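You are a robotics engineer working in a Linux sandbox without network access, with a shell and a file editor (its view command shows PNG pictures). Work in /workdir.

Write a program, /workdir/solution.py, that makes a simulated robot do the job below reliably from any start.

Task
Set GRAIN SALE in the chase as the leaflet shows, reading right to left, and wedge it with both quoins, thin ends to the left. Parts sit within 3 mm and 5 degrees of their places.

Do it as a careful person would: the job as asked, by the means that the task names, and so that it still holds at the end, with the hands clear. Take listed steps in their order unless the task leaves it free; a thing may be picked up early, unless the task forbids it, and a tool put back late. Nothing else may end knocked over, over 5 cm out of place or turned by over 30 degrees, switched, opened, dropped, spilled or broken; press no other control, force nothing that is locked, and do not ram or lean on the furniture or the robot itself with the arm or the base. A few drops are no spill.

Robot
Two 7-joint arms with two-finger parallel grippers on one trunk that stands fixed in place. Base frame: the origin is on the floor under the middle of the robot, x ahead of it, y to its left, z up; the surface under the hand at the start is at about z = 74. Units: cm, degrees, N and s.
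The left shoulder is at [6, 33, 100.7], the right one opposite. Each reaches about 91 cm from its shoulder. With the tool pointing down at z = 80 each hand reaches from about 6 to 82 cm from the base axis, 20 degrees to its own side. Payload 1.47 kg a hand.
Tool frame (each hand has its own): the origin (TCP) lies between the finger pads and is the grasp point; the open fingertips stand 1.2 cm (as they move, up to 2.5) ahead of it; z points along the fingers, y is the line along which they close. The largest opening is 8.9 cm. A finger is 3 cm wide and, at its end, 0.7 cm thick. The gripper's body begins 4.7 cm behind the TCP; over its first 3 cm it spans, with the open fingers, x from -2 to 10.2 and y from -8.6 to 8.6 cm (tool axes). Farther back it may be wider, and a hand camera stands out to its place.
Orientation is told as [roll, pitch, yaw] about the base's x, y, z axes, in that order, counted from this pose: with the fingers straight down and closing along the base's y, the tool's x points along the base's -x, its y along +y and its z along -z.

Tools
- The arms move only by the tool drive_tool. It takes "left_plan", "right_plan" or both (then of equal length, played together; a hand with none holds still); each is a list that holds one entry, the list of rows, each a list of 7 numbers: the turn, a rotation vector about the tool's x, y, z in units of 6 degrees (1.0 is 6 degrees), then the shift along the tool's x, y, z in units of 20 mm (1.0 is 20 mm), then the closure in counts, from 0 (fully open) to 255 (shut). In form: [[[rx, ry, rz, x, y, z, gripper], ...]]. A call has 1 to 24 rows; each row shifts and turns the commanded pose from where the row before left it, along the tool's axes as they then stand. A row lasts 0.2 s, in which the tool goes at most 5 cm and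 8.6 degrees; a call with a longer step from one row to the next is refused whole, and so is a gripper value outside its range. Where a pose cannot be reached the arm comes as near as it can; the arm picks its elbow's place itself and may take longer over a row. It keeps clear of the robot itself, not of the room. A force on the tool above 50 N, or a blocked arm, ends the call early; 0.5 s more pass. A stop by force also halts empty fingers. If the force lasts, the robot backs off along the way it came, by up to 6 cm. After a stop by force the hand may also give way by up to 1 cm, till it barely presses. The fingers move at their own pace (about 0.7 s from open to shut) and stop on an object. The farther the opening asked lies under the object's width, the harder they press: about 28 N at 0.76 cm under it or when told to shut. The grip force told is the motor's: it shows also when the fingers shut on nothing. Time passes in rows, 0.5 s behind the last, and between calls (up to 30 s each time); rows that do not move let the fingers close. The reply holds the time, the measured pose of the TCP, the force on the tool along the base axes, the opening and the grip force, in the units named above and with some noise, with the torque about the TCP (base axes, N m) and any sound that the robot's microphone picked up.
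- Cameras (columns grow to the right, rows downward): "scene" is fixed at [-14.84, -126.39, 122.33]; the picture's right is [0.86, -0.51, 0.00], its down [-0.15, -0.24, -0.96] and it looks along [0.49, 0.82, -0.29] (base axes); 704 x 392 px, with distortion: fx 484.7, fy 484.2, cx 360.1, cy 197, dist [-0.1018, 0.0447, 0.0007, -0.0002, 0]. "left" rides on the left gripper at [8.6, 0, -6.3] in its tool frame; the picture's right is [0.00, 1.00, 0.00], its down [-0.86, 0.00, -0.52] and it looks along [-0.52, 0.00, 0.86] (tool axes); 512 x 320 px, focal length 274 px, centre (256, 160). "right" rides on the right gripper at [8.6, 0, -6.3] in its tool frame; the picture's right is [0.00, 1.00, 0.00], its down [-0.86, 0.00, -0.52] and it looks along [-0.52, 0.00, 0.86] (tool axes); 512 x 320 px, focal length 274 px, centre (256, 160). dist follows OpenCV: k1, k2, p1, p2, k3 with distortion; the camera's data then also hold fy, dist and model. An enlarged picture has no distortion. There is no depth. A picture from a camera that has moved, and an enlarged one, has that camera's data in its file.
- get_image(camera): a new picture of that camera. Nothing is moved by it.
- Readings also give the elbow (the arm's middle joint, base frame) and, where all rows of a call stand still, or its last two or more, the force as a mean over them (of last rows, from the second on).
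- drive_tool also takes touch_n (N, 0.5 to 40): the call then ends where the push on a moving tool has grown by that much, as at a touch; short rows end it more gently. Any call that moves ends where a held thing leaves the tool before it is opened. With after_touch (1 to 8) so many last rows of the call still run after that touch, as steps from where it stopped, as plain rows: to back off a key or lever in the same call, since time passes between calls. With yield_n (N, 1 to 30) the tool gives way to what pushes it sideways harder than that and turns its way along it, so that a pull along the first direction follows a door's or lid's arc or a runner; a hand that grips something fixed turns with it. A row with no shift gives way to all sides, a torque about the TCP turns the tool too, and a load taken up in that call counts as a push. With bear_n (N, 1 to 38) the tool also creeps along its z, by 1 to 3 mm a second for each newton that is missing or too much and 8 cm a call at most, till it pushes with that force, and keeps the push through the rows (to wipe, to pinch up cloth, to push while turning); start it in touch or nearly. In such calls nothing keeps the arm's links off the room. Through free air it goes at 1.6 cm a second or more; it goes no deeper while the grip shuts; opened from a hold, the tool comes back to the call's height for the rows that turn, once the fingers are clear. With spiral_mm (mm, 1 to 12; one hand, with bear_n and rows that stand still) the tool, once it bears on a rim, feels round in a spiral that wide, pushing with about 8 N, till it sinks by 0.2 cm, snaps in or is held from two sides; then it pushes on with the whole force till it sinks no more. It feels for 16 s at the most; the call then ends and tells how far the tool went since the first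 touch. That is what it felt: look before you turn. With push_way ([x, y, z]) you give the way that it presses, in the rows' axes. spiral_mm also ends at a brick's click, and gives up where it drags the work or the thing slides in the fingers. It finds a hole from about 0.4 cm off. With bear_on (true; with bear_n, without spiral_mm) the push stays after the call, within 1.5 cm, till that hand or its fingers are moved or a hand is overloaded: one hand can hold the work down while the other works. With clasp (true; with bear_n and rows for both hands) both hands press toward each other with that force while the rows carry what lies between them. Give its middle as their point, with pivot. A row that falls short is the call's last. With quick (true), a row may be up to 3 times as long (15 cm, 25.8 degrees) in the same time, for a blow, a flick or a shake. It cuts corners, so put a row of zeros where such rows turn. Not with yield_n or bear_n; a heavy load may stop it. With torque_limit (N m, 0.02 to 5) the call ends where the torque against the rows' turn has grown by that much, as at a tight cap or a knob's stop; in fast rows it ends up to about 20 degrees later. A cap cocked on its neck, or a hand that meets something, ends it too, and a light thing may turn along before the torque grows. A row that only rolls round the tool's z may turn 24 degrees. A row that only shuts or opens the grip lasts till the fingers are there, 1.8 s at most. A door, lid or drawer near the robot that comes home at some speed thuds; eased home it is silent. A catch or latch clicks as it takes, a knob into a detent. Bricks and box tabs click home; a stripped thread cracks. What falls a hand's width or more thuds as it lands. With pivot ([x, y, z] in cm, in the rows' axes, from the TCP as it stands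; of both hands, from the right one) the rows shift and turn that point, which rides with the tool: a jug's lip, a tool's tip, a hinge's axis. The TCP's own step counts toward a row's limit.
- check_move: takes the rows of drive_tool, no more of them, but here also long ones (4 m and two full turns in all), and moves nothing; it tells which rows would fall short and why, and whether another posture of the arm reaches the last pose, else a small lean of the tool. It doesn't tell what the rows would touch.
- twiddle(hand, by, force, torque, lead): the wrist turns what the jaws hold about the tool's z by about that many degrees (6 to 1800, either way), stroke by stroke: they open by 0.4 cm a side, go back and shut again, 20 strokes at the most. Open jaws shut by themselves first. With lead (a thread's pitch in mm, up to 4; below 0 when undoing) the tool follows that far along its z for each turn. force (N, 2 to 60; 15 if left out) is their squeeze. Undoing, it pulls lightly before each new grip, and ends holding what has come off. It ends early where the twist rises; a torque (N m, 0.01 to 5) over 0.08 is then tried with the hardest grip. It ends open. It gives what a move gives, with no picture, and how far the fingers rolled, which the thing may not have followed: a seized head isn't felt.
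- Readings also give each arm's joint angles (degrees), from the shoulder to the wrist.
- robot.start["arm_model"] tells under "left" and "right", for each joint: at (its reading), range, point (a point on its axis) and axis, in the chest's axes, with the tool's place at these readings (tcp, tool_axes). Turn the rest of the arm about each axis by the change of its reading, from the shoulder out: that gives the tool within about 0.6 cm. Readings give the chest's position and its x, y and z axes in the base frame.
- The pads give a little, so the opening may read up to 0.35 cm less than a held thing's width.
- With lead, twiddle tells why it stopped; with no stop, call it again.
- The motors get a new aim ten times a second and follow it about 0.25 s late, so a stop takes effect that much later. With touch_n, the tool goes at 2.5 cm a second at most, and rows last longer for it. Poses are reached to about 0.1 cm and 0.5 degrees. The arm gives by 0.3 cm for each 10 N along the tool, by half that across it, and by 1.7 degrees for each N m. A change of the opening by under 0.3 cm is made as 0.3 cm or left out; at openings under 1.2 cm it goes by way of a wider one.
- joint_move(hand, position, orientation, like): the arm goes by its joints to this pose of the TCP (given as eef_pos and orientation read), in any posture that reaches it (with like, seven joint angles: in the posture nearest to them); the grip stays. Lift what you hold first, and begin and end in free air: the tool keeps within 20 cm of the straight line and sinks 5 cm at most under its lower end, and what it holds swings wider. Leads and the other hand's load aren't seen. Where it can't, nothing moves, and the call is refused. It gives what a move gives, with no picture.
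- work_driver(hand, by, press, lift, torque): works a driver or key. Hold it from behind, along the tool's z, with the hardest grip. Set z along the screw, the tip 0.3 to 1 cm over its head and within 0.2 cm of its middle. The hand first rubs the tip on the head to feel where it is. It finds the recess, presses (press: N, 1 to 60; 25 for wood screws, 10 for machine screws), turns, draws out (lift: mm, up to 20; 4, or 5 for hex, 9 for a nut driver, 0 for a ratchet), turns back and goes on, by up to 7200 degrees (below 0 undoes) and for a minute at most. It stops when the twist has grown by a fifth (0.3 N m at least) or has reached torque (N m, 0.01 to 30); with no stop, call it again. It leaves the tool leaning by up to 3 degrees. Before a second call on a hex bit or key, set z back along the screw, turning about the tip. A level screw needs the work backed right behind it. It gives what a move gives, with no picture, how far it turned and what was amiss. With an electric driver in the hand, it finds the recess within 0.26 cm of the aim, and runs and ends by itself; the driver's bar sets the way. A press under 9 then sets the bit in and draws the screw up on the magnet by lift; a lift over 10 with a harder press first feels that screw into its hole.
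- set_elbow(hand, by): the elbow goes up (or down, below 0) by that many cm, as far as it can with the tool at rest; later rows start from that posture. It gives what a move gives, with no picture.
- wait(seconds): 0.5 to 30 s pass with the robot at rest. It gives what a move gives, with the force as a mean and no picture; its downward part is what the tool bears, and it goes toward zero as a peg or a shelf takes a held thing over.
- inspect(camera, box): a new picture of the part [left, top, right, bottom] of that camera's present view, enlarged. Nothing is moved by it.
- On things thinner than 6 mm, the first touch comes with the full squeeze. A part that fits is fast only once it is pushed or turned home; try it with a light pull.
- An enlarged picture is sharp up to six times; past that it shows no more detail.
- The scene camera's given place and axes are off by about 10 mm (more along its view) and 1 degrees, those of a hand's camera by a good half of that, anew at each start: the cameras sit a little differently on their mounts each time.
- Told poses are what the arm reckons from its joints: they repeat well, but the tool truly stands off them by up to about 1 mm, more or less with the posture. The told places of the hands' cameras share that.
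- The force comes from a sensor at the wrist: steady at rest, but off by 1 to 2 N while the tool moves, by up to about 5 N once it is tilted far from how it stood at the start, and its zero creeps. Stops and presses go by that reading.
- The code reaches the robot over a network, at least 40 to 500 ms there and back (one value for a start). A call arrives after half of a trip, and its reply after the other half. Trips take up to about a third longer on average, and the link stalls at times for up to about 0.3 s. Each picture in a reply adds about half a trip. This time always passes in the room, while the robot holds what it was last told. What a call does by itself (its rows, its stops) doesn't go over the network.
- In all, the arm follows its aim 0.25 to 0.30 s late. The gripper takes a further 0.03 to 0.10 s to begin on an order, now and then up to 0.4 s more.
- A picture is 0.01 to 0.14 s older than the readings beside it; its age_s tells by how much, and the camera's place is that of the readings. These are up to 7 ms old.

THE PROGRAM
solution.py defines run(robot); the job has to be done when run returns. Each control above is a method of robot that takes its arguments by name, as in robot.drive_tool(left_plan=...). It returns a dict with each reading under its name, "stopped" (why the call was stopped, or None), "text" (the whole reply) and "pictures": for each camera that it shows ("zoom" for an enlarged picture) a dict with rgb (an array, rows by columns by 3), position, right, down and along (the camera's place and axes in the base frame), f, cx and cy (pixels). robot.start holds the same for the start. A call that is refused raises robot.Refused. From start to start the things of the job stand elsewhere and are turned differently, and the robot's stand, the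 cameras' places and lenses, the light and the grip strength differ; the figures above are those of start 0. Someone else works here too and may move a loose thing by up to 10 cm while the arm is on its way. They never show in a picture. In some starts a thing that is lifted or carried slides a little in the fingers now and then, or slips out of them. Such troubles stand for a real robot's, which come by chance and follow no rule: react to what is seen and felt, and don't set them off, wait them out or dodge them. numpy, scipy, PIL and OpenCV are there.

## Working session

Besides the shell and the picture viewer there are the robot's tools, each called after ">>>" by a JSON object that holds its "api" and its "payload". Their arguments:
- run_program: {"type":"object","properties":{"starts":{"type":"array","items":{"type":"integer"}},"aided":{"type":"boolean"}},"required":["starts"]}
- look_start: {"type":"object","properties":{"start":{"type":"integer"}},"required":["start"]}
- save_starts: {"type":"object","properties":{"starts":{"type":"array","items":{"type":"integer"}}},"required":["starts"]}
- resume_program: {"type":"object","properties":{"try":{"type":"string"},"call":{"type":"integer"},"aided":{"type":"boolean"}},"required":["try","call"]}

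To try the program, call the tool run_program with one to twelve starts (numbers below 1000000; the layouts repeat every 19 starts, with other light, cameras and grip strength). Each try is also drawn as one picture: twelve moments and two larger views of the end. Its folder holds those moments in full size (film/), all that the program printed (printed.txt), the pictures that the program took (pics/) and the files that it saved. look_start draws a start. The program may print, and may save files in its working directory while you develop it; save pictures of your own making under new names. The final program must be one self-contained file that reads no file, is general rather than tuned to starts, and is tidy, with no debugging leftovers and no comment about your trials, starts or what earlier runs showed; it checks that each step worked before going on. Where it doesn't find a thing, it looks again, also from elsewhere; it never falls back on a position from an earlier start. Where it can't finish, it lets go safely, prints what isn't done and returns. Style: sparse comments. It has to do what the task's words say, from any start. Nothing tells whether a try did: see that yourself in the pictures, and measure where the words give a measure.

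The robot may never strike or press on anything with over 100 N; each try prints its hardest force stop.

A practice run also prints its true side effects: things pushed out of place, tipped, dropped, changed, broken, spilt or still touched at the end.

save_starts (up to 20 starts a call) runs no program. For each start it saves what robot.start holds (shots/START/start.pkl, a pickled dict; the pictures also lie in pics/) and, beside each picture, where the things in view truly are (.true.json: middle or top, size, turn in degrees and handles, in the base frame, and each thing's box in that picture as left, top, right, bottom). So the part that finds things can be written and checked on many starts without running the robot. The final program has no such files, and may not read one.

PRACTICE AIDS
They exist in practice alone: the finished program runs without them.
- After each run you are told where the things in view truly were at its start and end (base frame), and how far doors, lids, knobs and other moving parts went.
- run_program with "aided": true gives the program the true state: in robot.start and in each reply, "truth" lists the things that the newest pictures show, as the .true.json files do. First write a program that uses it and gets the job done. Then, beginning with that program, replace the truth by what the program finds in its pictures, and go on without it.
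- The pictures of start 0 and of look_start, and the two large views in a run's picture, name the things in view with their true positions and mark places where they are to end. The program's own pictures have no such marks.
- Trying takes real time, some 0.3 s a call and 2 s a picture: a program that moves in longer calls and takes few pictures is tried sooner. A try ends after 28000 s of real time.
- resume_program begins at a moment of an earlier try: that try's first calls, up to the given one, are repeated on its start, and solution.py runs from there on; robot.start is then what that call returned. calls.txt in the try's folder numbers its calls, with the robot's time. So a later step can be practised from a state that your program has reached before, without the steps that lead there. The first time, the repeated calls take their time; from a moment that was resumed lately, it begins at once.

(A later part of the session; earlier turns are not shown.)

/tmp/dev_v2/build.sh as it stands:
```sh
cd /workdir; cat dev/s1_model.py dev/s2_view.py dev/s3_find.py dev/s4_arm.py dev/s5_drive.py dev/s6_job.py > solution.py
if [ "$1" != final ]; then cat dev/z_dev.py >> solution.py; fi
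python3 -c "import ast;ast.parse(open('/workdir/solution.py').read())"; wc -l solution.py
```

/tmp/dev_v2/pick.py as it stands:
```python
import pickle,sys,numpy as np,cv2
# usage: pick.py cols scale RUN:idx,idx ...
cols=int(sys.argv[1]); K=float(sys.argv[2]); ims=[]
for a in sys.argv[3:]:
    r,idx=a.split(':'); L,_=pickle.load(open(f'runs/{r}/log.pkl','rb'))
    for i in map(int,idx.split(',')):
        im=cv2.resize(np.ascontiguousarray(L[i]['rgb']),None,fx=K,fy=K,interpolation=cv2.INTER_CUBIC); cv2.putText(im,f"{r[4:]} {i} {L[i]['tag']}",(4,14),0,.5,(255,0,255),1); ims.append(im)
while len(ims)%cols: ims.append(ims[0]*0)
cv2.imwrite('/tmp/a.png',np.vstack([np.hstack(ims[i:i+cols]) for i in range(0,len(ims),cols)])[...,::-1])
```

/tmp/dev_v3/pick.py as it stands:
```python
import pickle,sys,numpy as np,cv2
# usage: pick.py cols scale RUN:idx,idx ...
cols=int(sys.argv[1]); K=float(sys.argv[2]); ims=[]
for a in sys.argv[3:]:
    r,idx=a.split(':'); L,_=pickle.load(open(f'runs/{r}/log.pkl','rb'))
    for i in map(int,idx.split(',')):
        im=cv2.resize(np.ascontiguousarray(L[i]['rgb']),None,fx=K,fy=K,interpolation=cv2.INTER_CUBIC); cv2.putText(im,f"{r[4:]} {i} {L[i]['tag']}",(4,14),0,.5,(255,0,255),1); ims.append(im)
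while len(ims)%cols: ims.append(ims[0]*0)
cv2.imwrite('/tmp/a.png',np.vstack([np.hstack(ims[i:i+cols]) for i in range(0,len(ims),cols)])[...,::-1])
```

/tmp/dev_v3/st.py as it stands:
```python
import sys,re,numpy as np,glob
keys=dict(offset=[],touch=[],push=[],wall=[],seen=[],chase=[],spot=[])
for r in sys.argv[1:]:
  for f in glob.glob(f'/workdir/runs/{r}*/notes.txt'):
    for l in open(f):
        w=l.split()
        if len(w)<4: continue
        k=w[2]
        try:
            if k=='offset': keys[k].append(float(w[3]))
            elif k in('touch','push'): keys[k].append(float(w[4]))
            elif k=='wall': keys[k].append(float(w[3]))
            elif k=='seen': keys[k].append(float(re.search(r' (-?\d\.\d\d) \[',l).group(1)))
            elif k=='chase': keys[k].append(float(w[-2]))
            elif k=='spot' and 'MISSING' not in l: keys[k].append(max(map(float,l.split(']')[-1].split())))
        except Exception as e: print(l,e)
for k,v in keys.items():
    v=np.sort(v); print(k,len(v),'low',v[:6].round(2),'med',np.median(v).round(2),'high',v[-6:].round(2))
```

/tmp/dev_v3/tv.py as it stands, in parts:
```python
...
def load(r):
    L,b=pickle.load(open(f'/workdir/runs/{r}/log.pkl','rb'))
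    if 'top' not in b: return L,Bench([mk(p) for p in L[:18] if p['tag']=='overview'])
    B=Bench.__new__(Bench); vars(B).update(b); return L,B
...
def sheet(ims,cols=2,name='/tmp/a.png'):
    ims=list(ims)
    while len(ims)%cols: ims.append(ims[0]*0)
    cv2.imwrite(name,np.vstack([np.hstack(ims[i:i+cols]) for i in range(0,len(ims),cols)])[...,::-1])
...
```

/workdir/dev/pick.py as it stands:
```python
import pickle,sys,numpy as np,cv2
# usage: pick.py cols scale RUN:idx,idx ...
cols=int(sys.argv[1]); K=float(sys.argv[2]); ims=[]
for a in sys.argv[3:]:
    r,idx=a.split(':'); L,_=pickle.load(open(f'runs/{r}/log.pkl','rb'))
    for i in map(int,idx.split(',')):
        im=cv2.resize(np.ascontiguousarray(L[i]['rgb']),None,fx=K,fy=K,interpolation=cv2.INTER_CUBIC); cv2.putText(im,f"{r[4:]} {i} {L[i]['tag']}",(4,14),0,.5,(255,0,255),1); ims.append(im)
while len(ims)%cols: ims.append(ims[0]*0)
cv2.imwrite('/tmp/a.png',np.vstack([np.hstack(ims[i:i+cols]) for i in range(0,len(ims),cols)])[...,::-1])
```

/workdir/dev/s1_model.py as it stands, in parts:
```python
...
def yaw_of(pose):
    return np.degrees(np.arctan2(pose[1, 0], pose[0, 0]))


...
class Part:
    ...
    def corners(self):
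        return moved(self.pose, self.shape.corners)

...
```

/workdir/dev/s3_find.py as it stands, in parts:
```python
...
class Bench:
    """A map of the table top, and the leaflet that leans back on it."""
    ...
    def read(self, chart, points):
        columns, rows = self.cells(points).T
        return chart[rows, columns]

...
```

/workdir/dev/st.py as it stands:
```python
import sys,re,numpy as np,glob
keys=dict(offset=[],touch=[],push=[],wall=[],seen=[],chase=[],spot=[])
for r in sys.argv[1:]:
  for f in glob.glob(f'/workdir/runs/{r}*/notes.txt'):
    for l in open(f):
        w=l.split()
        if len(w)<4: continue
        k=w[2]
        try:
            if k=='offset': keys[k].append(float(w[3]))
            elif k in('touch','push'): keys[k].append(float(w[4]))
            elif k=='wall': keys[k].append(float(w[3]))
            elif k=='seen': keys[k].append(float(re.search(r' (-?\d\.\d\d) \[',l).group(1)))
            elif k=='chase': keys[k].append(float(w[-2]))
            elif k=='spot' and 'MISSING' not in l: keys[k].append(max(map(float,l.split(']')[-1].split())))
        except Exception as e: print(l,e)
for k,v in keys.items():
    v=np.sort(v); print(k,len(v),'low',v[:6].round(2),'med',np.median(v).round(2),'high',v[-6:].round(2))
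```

```bash
cd /workdir; cat > dev/br.sh <<'E'
for r in /workdir/runs/$1*; do echo == $(basename $r); grep -E "RETRY|failed|short (l|r)|guesses|gauge|hand_over|LOST|NO ROOM|MISSING|cpu|drift|odd|Traceback|Error|final.*quoin|anchor|wanted \['" $r/notes.txt | cut -c1-${2:-170}; done
E
sh dev/br.sh 017; python3 dev/st.py 017; grep -h " down " runs/017*/notes.txt | awk '{printf "%s ",$4}'; echo; grep -h " level " runs/017*/notes.txt | cut -d' ' -f4-
```

```text
== 017_start11
  72.8 p18 take_stock 16 wanted ['rule'] low []
 101.3 p24 take_stock 16 wanted ['rule'] low []
 150.2 p34 travel drift right [21.9, 54.8, 21.0, 62.8, -18.6, 65.3, -137.9]
 238.3 p43 travel drift left [2.8, 52.2, 29.2, 70.8, -25.5, 63.4, -145.6]
 266.3 p44 travel drift left [32.6, 50.5, -17.6, 61.9, 14.6, 69.5, 106.1]
 324.3 p51 travel drift left [8.3, 39.5, 18.8, 89.4, -14.8, 53.7, 32.6]
 360.8 p54 failed take<bring<advance<work<run<run<<module><_run_code
 360.8 p54 RETRY it is not where it was seen
 370.6 p55 anchor [-0.01 -0.04  0.  ][ 0.  0. -0.] 0.86
 377.3 p56 spot MISSING
 439.3 p63 travel drift left [7.5, 28.8, 20.5, 107.1, -13.6, 46.6, -144.6]
 470.6 p64 travel drift left [48.0, 27.4, -24.1, 101.3, 13.5, 54.1, 109.0]
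 496.6 p67 travel drift right [9.9, 39.5, 17.9, 89.3, -14.2, 53.4, 27.6]
 541.1 p70 travel drift left [33.9, 36.3, -18.4, 95.5, 14.1, 50.3, 100.1]
 636.3 p76 travel drift left [42.0, 55.0, -43.8, 64.5, 36.3, 73.2, 91.4]
 655.9 p79 travel drift left [-3.7, 44.3, 28.0, 84.2, -22.8, 57.3, 30.5]
 690.8 p81 travel drift left [-26.6, 64.2, 43.1, 47.2, -38.8, 79.0, -156.8]
 702.7 p83 travel drift left [-42.0, 44.0, 52.6, 100.7, -41.2, 56.7, -133.8]
 712.7 p83 travel drift left [-31.5, 32.6, 39.0, 100.4, -24.2, 55.6, -53.9]
 726.4 p85 travel drift left [-22.8, 50.8, 54.6, 91.2, -45.2, 62.5, -135.7]
 773.5 p89 travel drift left [2.1, 32.7, 19.2, 100.7, -13.5, 49.1, -152.2]
 802.2 p90 travel drift left [42.6, 32.6, -27.6, 94.5, 17.4, 57.1, 99.5]
 898.1 p98 travel drift right [27.5, 50.9, 26.3, 63.6, -21.6, 69.7, -38.2]
 921.4 p101 travel drift left [41.5, 40.5, -33.2, 91.9, 25.9, 55.4, 2.0]
 950.6 p102 travel drift left [53.3, 41.3, -48.6, 91.5, 33.8, 62.9, 85.7]
1000.1 p109 travel drift left [-1.7, 37.4, 17.9, 91.8, -13.6, 52.8, -68.6]
1032.5 p110 travel drift left [24.7, 38.9, -15.3, 81.1, 10.9, 61.4, 97.8]
1113.7 p118 travel drift left [41.1, 26.6, -29.0, 103.6, 15.8, 53.8, 95.5]
1119.5 p120 anchor [0.05 0.01 0.  ][0.  0.  0.1] 0.80
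final red quoin [-0.04  0.11  0.04]
final green quoin [-0.03  0.11 -0.15]
== 017_start12
 136.6 p21 travel drift right [0.0, 53.8, 38.2, 63.3, -31.6, 72.4, -143.8]
 159.0 p24 travel drift left [15.1, 50.7, 26.6, 72.1, -23.1, 62.5, -136.6]
 229.5 p30 travel drift left [17.9, 59.5, 30.8, 49.1, -27.0, 76.7, -139.2]
 251.1 p33 travel drift left [24.3, 63.7, 25.7, 47.8, -24.1, 72.4, -46.1]
 275.5 p34 travel drift left [20.8, 63.8, 37.0, 42.9, -33.1, 80.5, -135.2]
 298.1 p37 travel drift right [10.2, 39.7, 15.2, 88.1, -12.0, 53.6, -60.3]
 320.3 p38 travel drift right [-0.1, 44.1, 32.4, 77.8, -24.3, 64.8, -144.3]
 407.1 p44 travel drift right [-7.6, 43.0, 37.8, 82.1, -27.7, 64.2, -144.7]
 454.1 p49 travel drift right [41.2, 39.0, -31.0, 94.3, 23.7, 53.4, 92.0]
 490.5 p50 travel drift right [0.7, 36.5, 20.5, 86.3, -14.0, 59.5, -154.8]
 525.3 p54 travel drift right [2.1, 33.5, 25.4, 102.2, -18.4, 48.3, -143.5]
 582.9 p58 travel drift right [10.4, 37.3, 25.3, 86.3, -17.4, 60.4, -139.6]
 607.2 p61 travel drift left [21.7, 46.7, 21.5, 77.9, -18.0, 58.8, -44.0]
 631.2 p62 travel drift left [11.7, 49.4, 37.5, 71.1, -29.5, 69.0, -130.8]
 682.9 p66 travel drift left [12.9, 55.5, 43.9, 63.5, -36.5, 73.9, -127.7]
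 705.1 p69 travel drift left [26.1, 55.4, 25.3, 63.4, -22.9, 65.5, -39.3]
 729.2 p70 travel drift left [20.8, 58.8, 38.4, 53.9, -33.0, 76.3, -128.7]
 783.0 p74 travel drift right [-9.2, 29.6, 33.8, 100.8, -19.6, 55.3, -147.3]
 830.5 p78 travel drift right [-2.1, 25.5, 21.9, 103.5, -11.5, 53.1, -154.4]
 875.5 p82 travel drift right [0.7, 25.8, 28.7, 104.7, -15.3, 53.0, -143.3]
 898.6 p86 travel drift right [-3.1, 28.6, 35.7, 111.3, -22.4, 47.1, -134.8]
 977.6 p92 travel drift right [-10.6, 22.3, 36.9, 111.7, -17.0, 51.3, -144.3]
 983.8 p94 anchor [0.   0.04 0.  ][ 0.   0.  -0.2] 0.78
final red quoin [-0.07  0.1  -0.09]
final green quoin [ 0.02  0.17 -0.02]
== 017_start18
 143.4 p21 travel drift right [19.0, 48.8, 18.2, 64.9, -14.6, 68.2, -117.0]
 167.1 p24 travel drift left [-36.9, 44.1, 24.9, 92.0, -10.6, 26.3, -23.0]
 176.6 p24 travel drift left [-22.9, 54.3, 17.1, 56.1, -14.8, 71.4, -18.1]
 193.1 p26 travel drift left [0.8, 37.7, 27.6, 94.5, -20.8, 52.9, 10.0]
 235.2 p30 failed take<bring<advance<work<run<run<<module><_run_code
 235.2 p30 RETRY it is not where it was seen
 248.8 p30 travel drift left [-18.5, 57.4, 29.4, 63.0, -11.5, 41.7, -5.2]
 267.9 p33 travel drift left [31.5, 33.2, -15.5, 106.9, -16.1, 18.6, 73.1]
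 295.8 p36 travel drift left [2.4, 41.5, 29.2, 89.6, -23.3, 54.9, -76.9]
 383.2 p41 travel drift left [11.2, -46.7, -29.8, 137.4, -21.1, 85.8, -98.6]
 440.1 p45 travel drift left [4.1, -44.5, -25.6, 137.9, -17.3, 83.9, -102.7]
 497.9 p49 travel drift left [-5.4, -42.2, -19.2, 138.5, -12.8, 82.0, -108.3]
 528.5 p52 travel drift left [16.4, 42.9, 26.7, 86.0, -21.9, 56.3, 112.9]
 610.1 p57 travel drift right [15.4, 41.5, 28.3, 90.1, -22.5, 54.0, -103.0]
 642.6 p60 travel drift right [27.9, 48.4, 18.2, 73.8, -15.6, 60.1, -15.6]
 670.8 p61 travel drift right [21.6, 54.2, 32.7, 60.1, -27.4, 72.4, -102.9]
 690.1 p63 failed take<bring<advance<work<run<run<<module><_run_code
 690.1 p63 RETRY it is not where it was seen
 702.1 p63 travel drift left [25.8, 55.0, -32.1, 59.8, 27.2, 72.0, 29.7]
 704.8 p64 spot MISSING
 760.0 p68 travel drift left [-4.8, -41.8, -19.5, 138.0, -12.8, 82.4, -108.0]
 790.2 p71 travel drift left [8.3, 30.0, 24.0, 106.2, -16.2, 47.2, 104.8]
 817.5 p72 travel drift left [-10.4, -40.8, -15.7, 138.4, -10.0, 81.5, -111.1]
 846.4 p75 travel drift left [8.3, 31.2, 27.3, 105.3, -18.7, 48.0, -71.2]
 944.0 p80 travel drift left [21.0, -51.4, -35.1, 136.8, -26.6, 89.1, -92.1]
1001.4 p84 travel drift right [8.0, 26.5, 28.9, 103.7, -15.4, 53.8, -110.5]
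1053.4 p88 travel drift right [23.6, 35.0, 20.9, 88.7, -13.8, 58.6, -105.5]
1076.8 p92 travel drift right [23.8, 40.8, 25.5, 88.4, -20.0, 55.6, -98.5]
1129.9 p97 failed settle<travel<go<set_in<bring<advance<work
1129.9 p97 RETRY it slipped out of the fingers
1136.8 p97 travel drift right [33.2, 7.5, 20.5, 113.6, -35.8, 69.0, 114.8]
1150.2 p100 jump odd [18.0, 1.9, 14.6, 133.5, -17.2, 39.5, -109.4]
1167.0 p108 guesses green quoin [ 48.77 -11.89  75.5 ] 5 [ 48.88 -11.91  74.  ][  -0.    -0.  -136.9] [0. 0. 1.]1.75 [ 0.  0. -1.]1.53 [ 0.  0. -1.]1.48 [0. 0. 1.]1.43
1178.5 p108 gauge 2.48 [2.46 2.48 2.46 2.66 2.23 2.23 2.23 2.23] [0. 0. 1.]
1186.5 p109 anchor [-0.01  0.03  0.  ][0.  0.  0.2] 0.90
1238.7 p115 anchor [0.04 0.05 0.  ][0.  0.  0.3] 0.86
final red quoin [-0.07  0.07  0.03]
final green quoin [-0.05  0.08  0.  ]
== 017_start5
 156.3 p21 travel drift left [4.5, 52.9, 38.4, 65.3, -31.5, 71.4, -139.1]
 211.8 p25 travel drift left [-14.6, 36.0, 45.3, 97.0, -29.1, 59.2, -139.3]
 219.9 p26 jump odd [4.5, -2.2, 8.3, 140.7, 0.5, 41.2, 12.3]
 235.9 p29 travel drift left [7.8, 37.8, 21.2, 93.1, -16.0, 52.0, -54.9]
 263.1 p30 travel drift left [-4.6, 41.0, 38.1, 85.7, -27.1, 62.6, -140.7]
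 321.1 p34 travel drift left [-8.9, 49.4, 51.7, 80.6, -39.7, 68.9, -132.7]
 331.2 p35 jump odd [15.1, -3.0, 13.7, 141.5, 1.0, 41.2, 113.0]
 348.9 p37 travel drift left [4.4, 46.2, 34.3, 83.8, -28.4, 58.9, -44.5]
 376.4 p38 travel drift left [-3.3, 50.2, 48.4, 76.6, -38.0, 69.5, -132.6]
 401.8 p41 travel drift left [15.2, 47.4, 24.7, 77.7, -20.9, 59.4, -46.6]
 428.1 p42 travel drift left [5.9, 50.3, 40.0, 71.0, -31.9, 69.3, -133.4]
 496.4 p46 travel drift left [6.8, 59.5, 51.6, 61.0, -43.9, 77.1, -128.5]
 542.1 p50 travel drift right [13.7, 40.0, 27.0, 92.1, -21.6, 53.1, -131.3]
 611.9 p54 travel drift right [19.6, 48.2, 31.8, 70.5, -25.0, 67.8, -127.7]
 673.7 p58 travel drift left [-18.8, 41.4, 57.9, 98.4, -39.0, 62.9, -128.4]
 685.3 p59 travel drift left [-31.3, 3.9, 29.9, 134.6, -2.8, 41.8, 29.9]
 701.6 p61 travel drift left [-8.1, 42.1, 48.0, 99.9, -37.3, 55.2, -35.2]
 729.2 p62 travel drift left [-17.7, 47.7, 63.2, 94.0, -45.4, 67.8, -123.4]
 766.0 p65 travel drift left [-5.1, 45.2, 49.1, 95.4, -39.2, 58.0, -32.6]
 793.9 p66 travel drift left [-13.0, 50.6, 63.0, 89.6, -47.2, 69.6, -121.2]
 802.4 p67 travel drift left [4.8, 26.7, 46.4, 111.8, -24.7, 51.9, 21.1]
 853.4 p70 travel drift left [-6.3, 52.5, 60.6, 84.0, -46.9, 70.8, -120.0]
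 866.4 p71 travel drift left [47.1, 43.9, 18.2, 74.9, -13.8, 63.4, 145.5]
 921.5 p74 travel drift left [-0.6, 53.7, 58.2, 78.6, -45.8, 72.7, -119.7]
 929.0 p75 travel drift left [30.2, 54.8, 42.0, 65.0, -34.8, 72.4, -19.0]
 983.6 p78 travel drift left [-17.1, 39.7, 60.3, 102.4, -39.1, 61.6, -122.9]
1046.7 p83 travel drift right [14.6, 37.4, 34.4, 89.6, -23.3, 60.3, -124.7]
1108.4 p88 travel drift right [3.5, 28.8, 36.7, 103.1, -20.7, 55.0, -131.0]
1116.2 p90 anchor [ 0.2 -0.   0. ][ 0.   0.  -0.1] 0.76
final red quoin [-0.06  0.08  0.07]
final green quoin [-0.09  0.29 -0.14]
== 017_start9
 132.7 p22 travel drift right [22.6, 56.6, 16.7, 58.5, -15.0, 66.8, -63.4]
 159.5 p23 travel drift right [13.1, 52.8, 32.7, 62.4, -27.0, 71.9, -148.5]
 211.9 p27 travel drift left [-12.9, 36.2, 45.9, 96.7, -29.4, 60.0, -125.6]
 263.8 p32 travel drift left [-5.8, 43.1, 42.3, 84.5, -30.5, 64.3, -126.5]
 340.7 p38 travel drift left [14.7, 39.6, 16.7, 80.5, -11.9, 61.6, -134.9]
 438.2 p46 travel drift left [4.5, 58.7, 50.5, 61.6, -42.4, 76.5, -119.4]
 483.5 p50 travel drift left [22.2, 57.9, 23.3, 49.7, -20.0, 75.5, -128.2]
 521.2 p54 travel drift right [11.9, 38.3, 25.6, 94.4, -20.2, 51.6, -146.2]
 550.1 p57 travel drift right [25.5, 39.1, 15.4, 89.3, -12.0, 53.3, -56.9]
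 580.2 p58 travel drift right [15.5, 44.3, 33.2, 77.7, -25.0, 65.3, -140.2]
 603.9 p61 travel drift left [12.3, 33.1, 22.1, 100.7, -15.7, 49.3, -36.7]
 632.2 p62 travel drift left [-3.2, 34.0, 39.5, 97.0, -24.8, 57.9, -123.3]
 679.6 p66 travel drift left [-3.6, 40.3, 45.2, 90.8, -31.2, 62.2, -118.8]
 721.7 p70 travel drift left [11.2, 39.1, 29.5, 84.8, -20.7, 61.5, -123.0]
 739.3 p71 travel drift left [10.5, 39.5, 30.6, 84.5, -21.3, 61.7, -122.8]
 761.1 p74 travel drift left [21.9, 45.3, 21.5, 80.2, -18.1, 57.7, -30.9]
 785.2 p75 travel drift left [10.0, 46.8, 38.0, 76.0, -29.0, 66.7, -117.8]
 807.2 p78 travel drift left [58.2, 52.2, -30.4, 71.0, 26.5, 63.3, 127.7]
 843.1 p79 travel drift left [24.0, 47.0, 20.4, 68.7, -16.1, 67.0, -123.7]
 887.7 p83 travel drift left [11.2, 30.7, 27.8, 97.2, -16.6, 56.4, -123.5]
 942.1 p88 travel drift right [18.9, 30.2, 23.8, 97.1, -14.2, 55.5, -143.5]
 993.7 p93 travel drift right [2.0, 27.0, 33.7, 104.4, -18.0, 54.0, -148.2]
 999.9 p95 anchor [ 0.14 -0.04  0.  ][ 0.   0.  -0.1] 0.86
final red quoin [-0.09  0.08  0.04]
final green quoin [-0.07  0.09 -0.18]
offset 97 low [-0.4 -0.3 -0.2 -0.2 -0.2 -0.1] med 0.0 high [0.3 0.3 0.3 0.3 0.3 0.3]
touch 85 low [-0.25 -0.16 -0.11 -0.1  -0.09 -0.09] med 0.08 high [0.2  0.21 0.22 0.24 0.24 0.27]
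push 86 low [0. 0. 0. 0. 0. 0.] med 0.48 high [0.55 0.56 0.69 0.71 0.75 0.81]
wall 45 low [-0.12 -0.12 -0.12 -0.1  -0.1  -0.09] med -0.03 high [0.04 0.05 0.06 0.08 0.44 0.47]
seen 193 low [0.58 0.65 0.72 0.74 0.74 0.76] med 0.9 high [0.98 0.98 0.99 0.99 0.99 1.  ]
chase 172 low [0.59 0.64 0.65 0.66 0.67 0.68] med 0.8 high [0.93 0.93 0.93 0.94 0.94 0.96]
spot 102 low [0.14 0.23 0.74 0.75 0.78 0.79] med 0.91 high [0.97 0.97 0.97 0.97 0.97 0.98]
0.05 -0.01 -0.08 -0.06 -0.03 -0.02 0.03 -0.40 0.06 -0.03 -0.06 
level [-0.8  0.3 -0.6] [-0.03  0.01 -0.01]
level [ 0.6  0.2 -2.2] [-0.04  0.07  0.01]
level [ 0.7  0.2 -0.1] [-0.02  0.23  0.01]
level [ 0.4 -1.2 -0.3] [-0.04  0.02 -0.01]
level [ 0.4 -0.2 -2. ] [0.03 0.06 0.01]
level [ 0.4 -1.1 -0.1] [-0.02  0.02 -0.01]
level [-0.8 -0.6 -0.1] [-0.07 -0.01  0.02]
level [ 0.   0.1 -2.3] [-0.05 -0.01 -0.02]
[-0.2 -0.3 -0.2] [-0.09 -0.04 -0.02]
level [ 0.  -1.1 -0.3] [-0.06  0.05  0.03]
level [-0.1 -0.9 -2.5] [0.08 0.01 0.01]
level [ 0.1 -1.1  0.2] [0.04 0.01 0.03]
level [ 0.  -1.1 -0.1] [ 0.02 -0.04 -0.01]
level [ 0.3 -0.5 -2.7] [-0.05  0.02 -0.02]
level [ 0.  -0.9 -0.3] [-0.04  0.   -0.01]
```

```bash
cd /workdir; awk '$1>150 && $1<290' runs/017_start18/notes.txt | grep -vE "drift|chase" | cut -c1-150; grep -E -B3 -A3 "wall 0.4" runs/017*/notes.txt | grep -v drift | cut -c10-120;  grep -E "seen .* 0\.(5|6)[0-9] \[|offset -?0.[34]" runs/017*/notes.txt; python3 dev/pick.py 2 1 017_start18:28,29 017_start11:8,9
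```

```text
 155.4 p23 spot short stick [0.11 0.13 0.  ][0.  0.  0.2] 0.98
 161.0 p23 close_on 1.70 1.71
 162.3 p24 offset 0.00
 172.4 p24 down -0.40
 175.2 p24 plan short stick [74. 50.] left [170.   0.   0.] None
 179.4 p25 spot short stick [0.04 0.07 0.  ][ 0.   0.  -0.1] 0.97
 185.0 p25 close_on 1.70 1.71
 186.3 p26 offset -0.10
 202.0 p27 touch True -0.03
 213.4 p27 push True 0.47
 218.7 p28 seen short stick 0.98 [-0.08  0.07 -0.38]
 218.7 p28 relay N ('left', array([263.,  -0.,  24.]), np.float64(3.8), array([70., 16.]), array([-7.,  0., 24.]))
 218.7 p28 plan N [86.04 29.63] left [263.  -0.  24.] [70. 16.]
 227.8 p30 spot N [-0.2   0.14  0.  ][0.  0.  0.4] 0.87 0.86
 235.2 p30 close_on 3.80 2.88
 235.2 p30 failed take<bring<advance<work<run<run<<module><_run_code
 235.2 p30 RETRY it is not where it was seen
 241.7 p30 relay N ('left', array([174.,  24.,  12.]), np.float64(5.0), array([70., 16.]), array([219.,  24.,  12.]))
 241.7 p30 plan N [85.86 29.79] left [174.  24.  12.] [70. 16.]
 252.3 p32 spot N [0.58 0.06 0.  ][ 0.  0. -0.] 0.86 0.82
 259.1 p32 close_on 5.00 4.87
 260.4 p33 offset 0.00
 273.6 p33 down 0.06
 276.2 p33 plan N [70. 16.] left [219.   0.   0.] None
 280.8 p35 spot N [ 0.07 -0.17  0.  ][ 0.   0.  -0.1] 0.83 0.80
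 287.0 p35 close_on 5.00 4.99
 288.2 p36 offset 0.00
start18/notes.txt- 529.8 p53 chase [-0.1   0.04  0.  ][ 0.   0.  -0.2] 0.76 173
start18/notes.txt- 533.5 p53 early 3 0.81 [-0. -0. -1.] [0.2 0.4 1. ]
start18/notes.txt: 536.6 p53 wall 0.47
start18/notes.txt- 541.5 p53 touch True 0.10
start18/notes.txt- 553.4 p53 early 4 1.13 [ 0.89 -0.45  0.  ] [0.  0.2 0. ]
start18/notes.txt- 558.8 p53 push True 0.41

start9/notes.txt- 449.3 p48 close_on 5.00 4.99
start9/notes.txt- 450.4 p49 offset 0.00
start9/notes.txt- 458.4 p50 chase [ 0.03 -0.03  0.  ][0. 0. 0.] 0.69 231
start9/notes.txt: 461.6 p50 wall 0.44
start9/notes.txt- 466.3 p50 touch True 0.24
start9/notes.txt- 478.4 p50 push True 0.71
runs/017_start11/notes.txt: 518.7 p69 offset -0.30
runs/017_start12/notes.txt: 243.9 p33 offset 0.30
runs/017_start12/notes.txt: 600.6 p61 offset 0.30
runs/017_start12/notes.txt: 983.8 p94 seen rule 0.58 [-0.04 -0.01  0.56]
runs/017_start5/notes.txt: 394.3 p41 offset 0.30
runs/017_start5/notes.txt: 694.5 p61 offset 0.30
runs/017_start5/notes.txt: 938.1 p77 offset -0.40
runs/017_start5/notes.txt:1116.2 p90 seen rule 0.65 [ 0.01 -0.01  0.21]
runs/017_start9/notes.txt: 598.0 p61 offset 0.30
runs/017_start9/notes.txt: 754.5 p74 offset 0.30
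```

View /tmp/a.png

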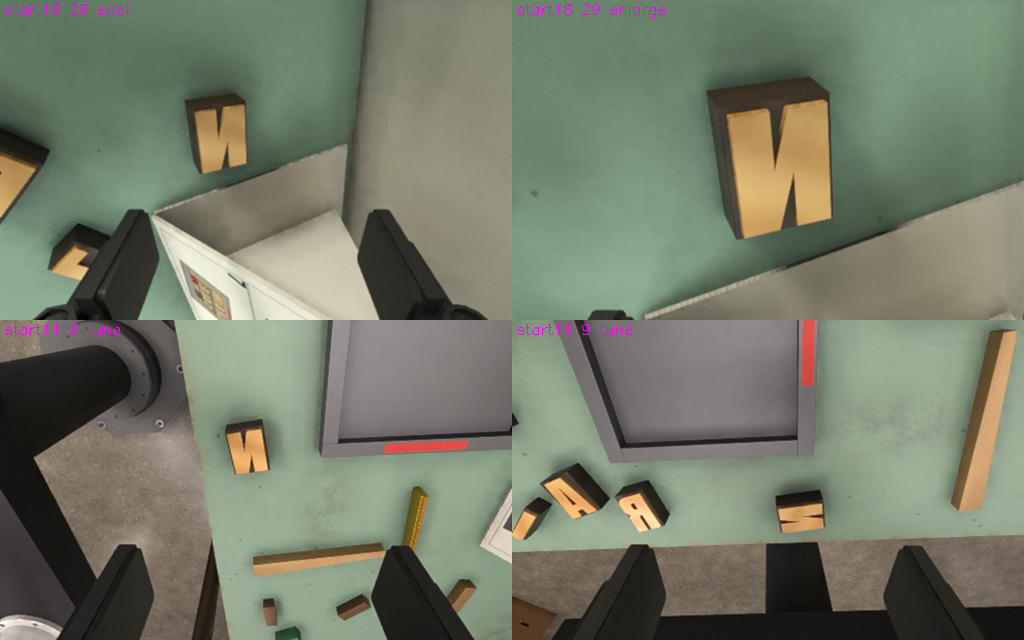

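```bash
cd /workdir; python3 - <<'E'
import glob,json
exec(open('/workdir/dev/tv.py').read())
ims=[]
for r in sorted(glob.glob('runs/01[012]_*'),key=lambda r:int(r.split('start')[1])):
    if not os.path.exists(r+'/log.pkl'): continue
    L,b=pickle.load(open(r+'/log.pkl','rb'))
    if 'top' not in b: continue
    top=b['top']; xs=[Bench.XS[np.flatnonzero(top[np.searchsorted(Bench.YS,y)])][[0,-1]] if top[np.searchsorted(Bench.YS,y)].any() else None for y in (-45,-30,30,45)]
    p=[p for p in L if p['tag']=='spot'][0]
    print(r[5:],[None if x is None else x.tolist() for x in xs],b['leaflet'][:2,3],round(yaw_of(b['leaflet']),1),max(Part(n,q).corners()[:,0].max() for n,q in p['loose']).round(1))
    if r[5:] in('012_start18','012_start3','012_start16','011_start14'): ims+=[L[1]['rgb']]
sheet(ims)
E
```

```text
011_start0 [[25.5, 84.5], [25.5, 84.5], [25.0, 84.5], [25.5, 84.5]] [64.55 -8.25] 1.7 75.1
011_start2 [[30.5, 89.5], [30.5, 89.5], [30.0, 89.5], [30.5, 89.5]] [68.79  8.25] 0.6 80.0
012_start3 [[40.5, 100.0], [40.5, 100.0], [40.0, 99.5], [40.5, 99.5]] [78.56 -6.5 ] 1.1 86.8
012_start4 [[35.5, 94.5], [35.5, 94.5], [35.5, 94.5], [35.5, 94.5]] [74.69 -2.  ] 0.6 85.6
012_start6 [[40.5, 99.5], [40.0, 99.5], [40.0, 99.5], [40.5, 99.5]] [78.27 -1.75] 4.0 80.1
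012_start7 [[35.5, 94.5], [35.0, 94.5], [35.0, 94.5], [35.5, 94.5]] [74.25 -7.25] 0.0 77.8
012_start9 [[35.5, 94.5], [35.5, 94.5], [35.5, 94.5], [35.5, 94.5]] [74.69  3.  ] 0.6 88.3
012_start10 [[30.5, 89.5], [30.5, 89.5], [30.5, 89.5], [30.5, 89.5]] [68.05  8.  ] 6.8 80.4
012_start11 [[40.5, 99.5], [40.0, 99.5], [40.0, 99.5], [40.5, 99.5]] [76.29  7.25] -1.7 80.0
012_start12 [[35.5, 94.5], [35.5, 94.5], [35.5, 94.5], [35.5, 94.5]] [73.18 -5.25] 0.6 80.5
012_start13 [[35.5, 94.5], [35.0, 94.5], [35.0, 94.5], [35.5, 94.5]] [74.08  7.5 ] -1.1 76.0
011_start14 [[25.5, 84.5], [25.5, 84.5], [25.5, 84.5], [25.5, 84.5]] [64.68 15.25] 0.6 63.5
012_start16 [[25.5, 84.5], [25.5, 84.5], [25.0, 84.5], [25.5, 84.5]] [64.25 -6.25] 0.0 73.9
012_start18 [[40.5, 99.5], [40.5, 99.5], [40.0, 99.5], [40.5, 99.5]] [79.75  3.  ] 0.0 89.0
```

View /tmp/a.png

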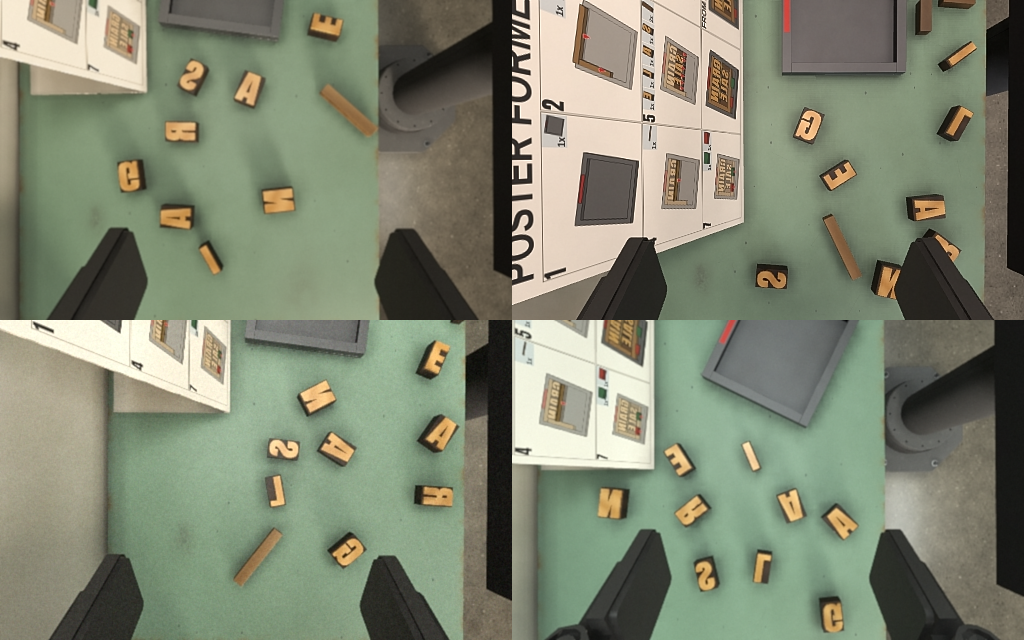

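```bash
cd /workdir; ls; ls dev; wc -l dev/s*.py dev/z_dev.py; cat dev/build.sh; cat dev/br.sh
```

```text
dev
lay.py
mont.py
pics
reach.py
rect.py
runs
shots
solution.py
start0
arm0.py
br.sh
build.sh
e1.py
e2.py
e3.py
e4.py
far.py
glyph.py
last.py
mounts.pkl
pick.py
s1_model.py
s2_view.py
s3_find.py
s4_arm.py
s5_drive.py
s6_survey.py
s7_handle.py
s8_job.py
sheet.py
st.py
t1.py
t10.py
t11.py
t12.py
t2.py
t3.py
t4.py
t5.py
t6.py
t7.py
t8.py
t9.py
tv.py
x1.py
xlib.py
z_dev.py
   289 dev/s1_model.py
   229 dev/s2_view.py
   338 dev/s3_find.py
    94 dev/s4_arm.py
   179 dev/s5_drive.py
   264 dev/s6_survey.py
   244 dev/s7_handle.py
   425 dev/s8_job.py
     9 dev/sheet.py
    18 dev/st.py
    72 dev/z_dev.py
  2161 total
cd /workdir; cat dev/s[1-8]_*.py > solution.py
if [ "$1" = final ]; then python3 dev/strip.py; else cat dev/z_dev.py >> solution.py; [ -n "$1" ] && cat dev/$1.py >> solution.py; fi
python3 -c "import ast;ast.parse(open('/workdir/solution.py').read())"; wc -l solution.py
for r in /workdir/runs/$1*; do echo == $(basename $r); grep -E "RETRY|failed|short (l|r)|guesses|gauge|hand_over|LOST|NO ROOM|MISSING|cpu|drift|odd|Traceback|Error|final.*quoin|anchor|wanted \['" $r/notes.txt | cut -c1-${2:-170}; done
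```

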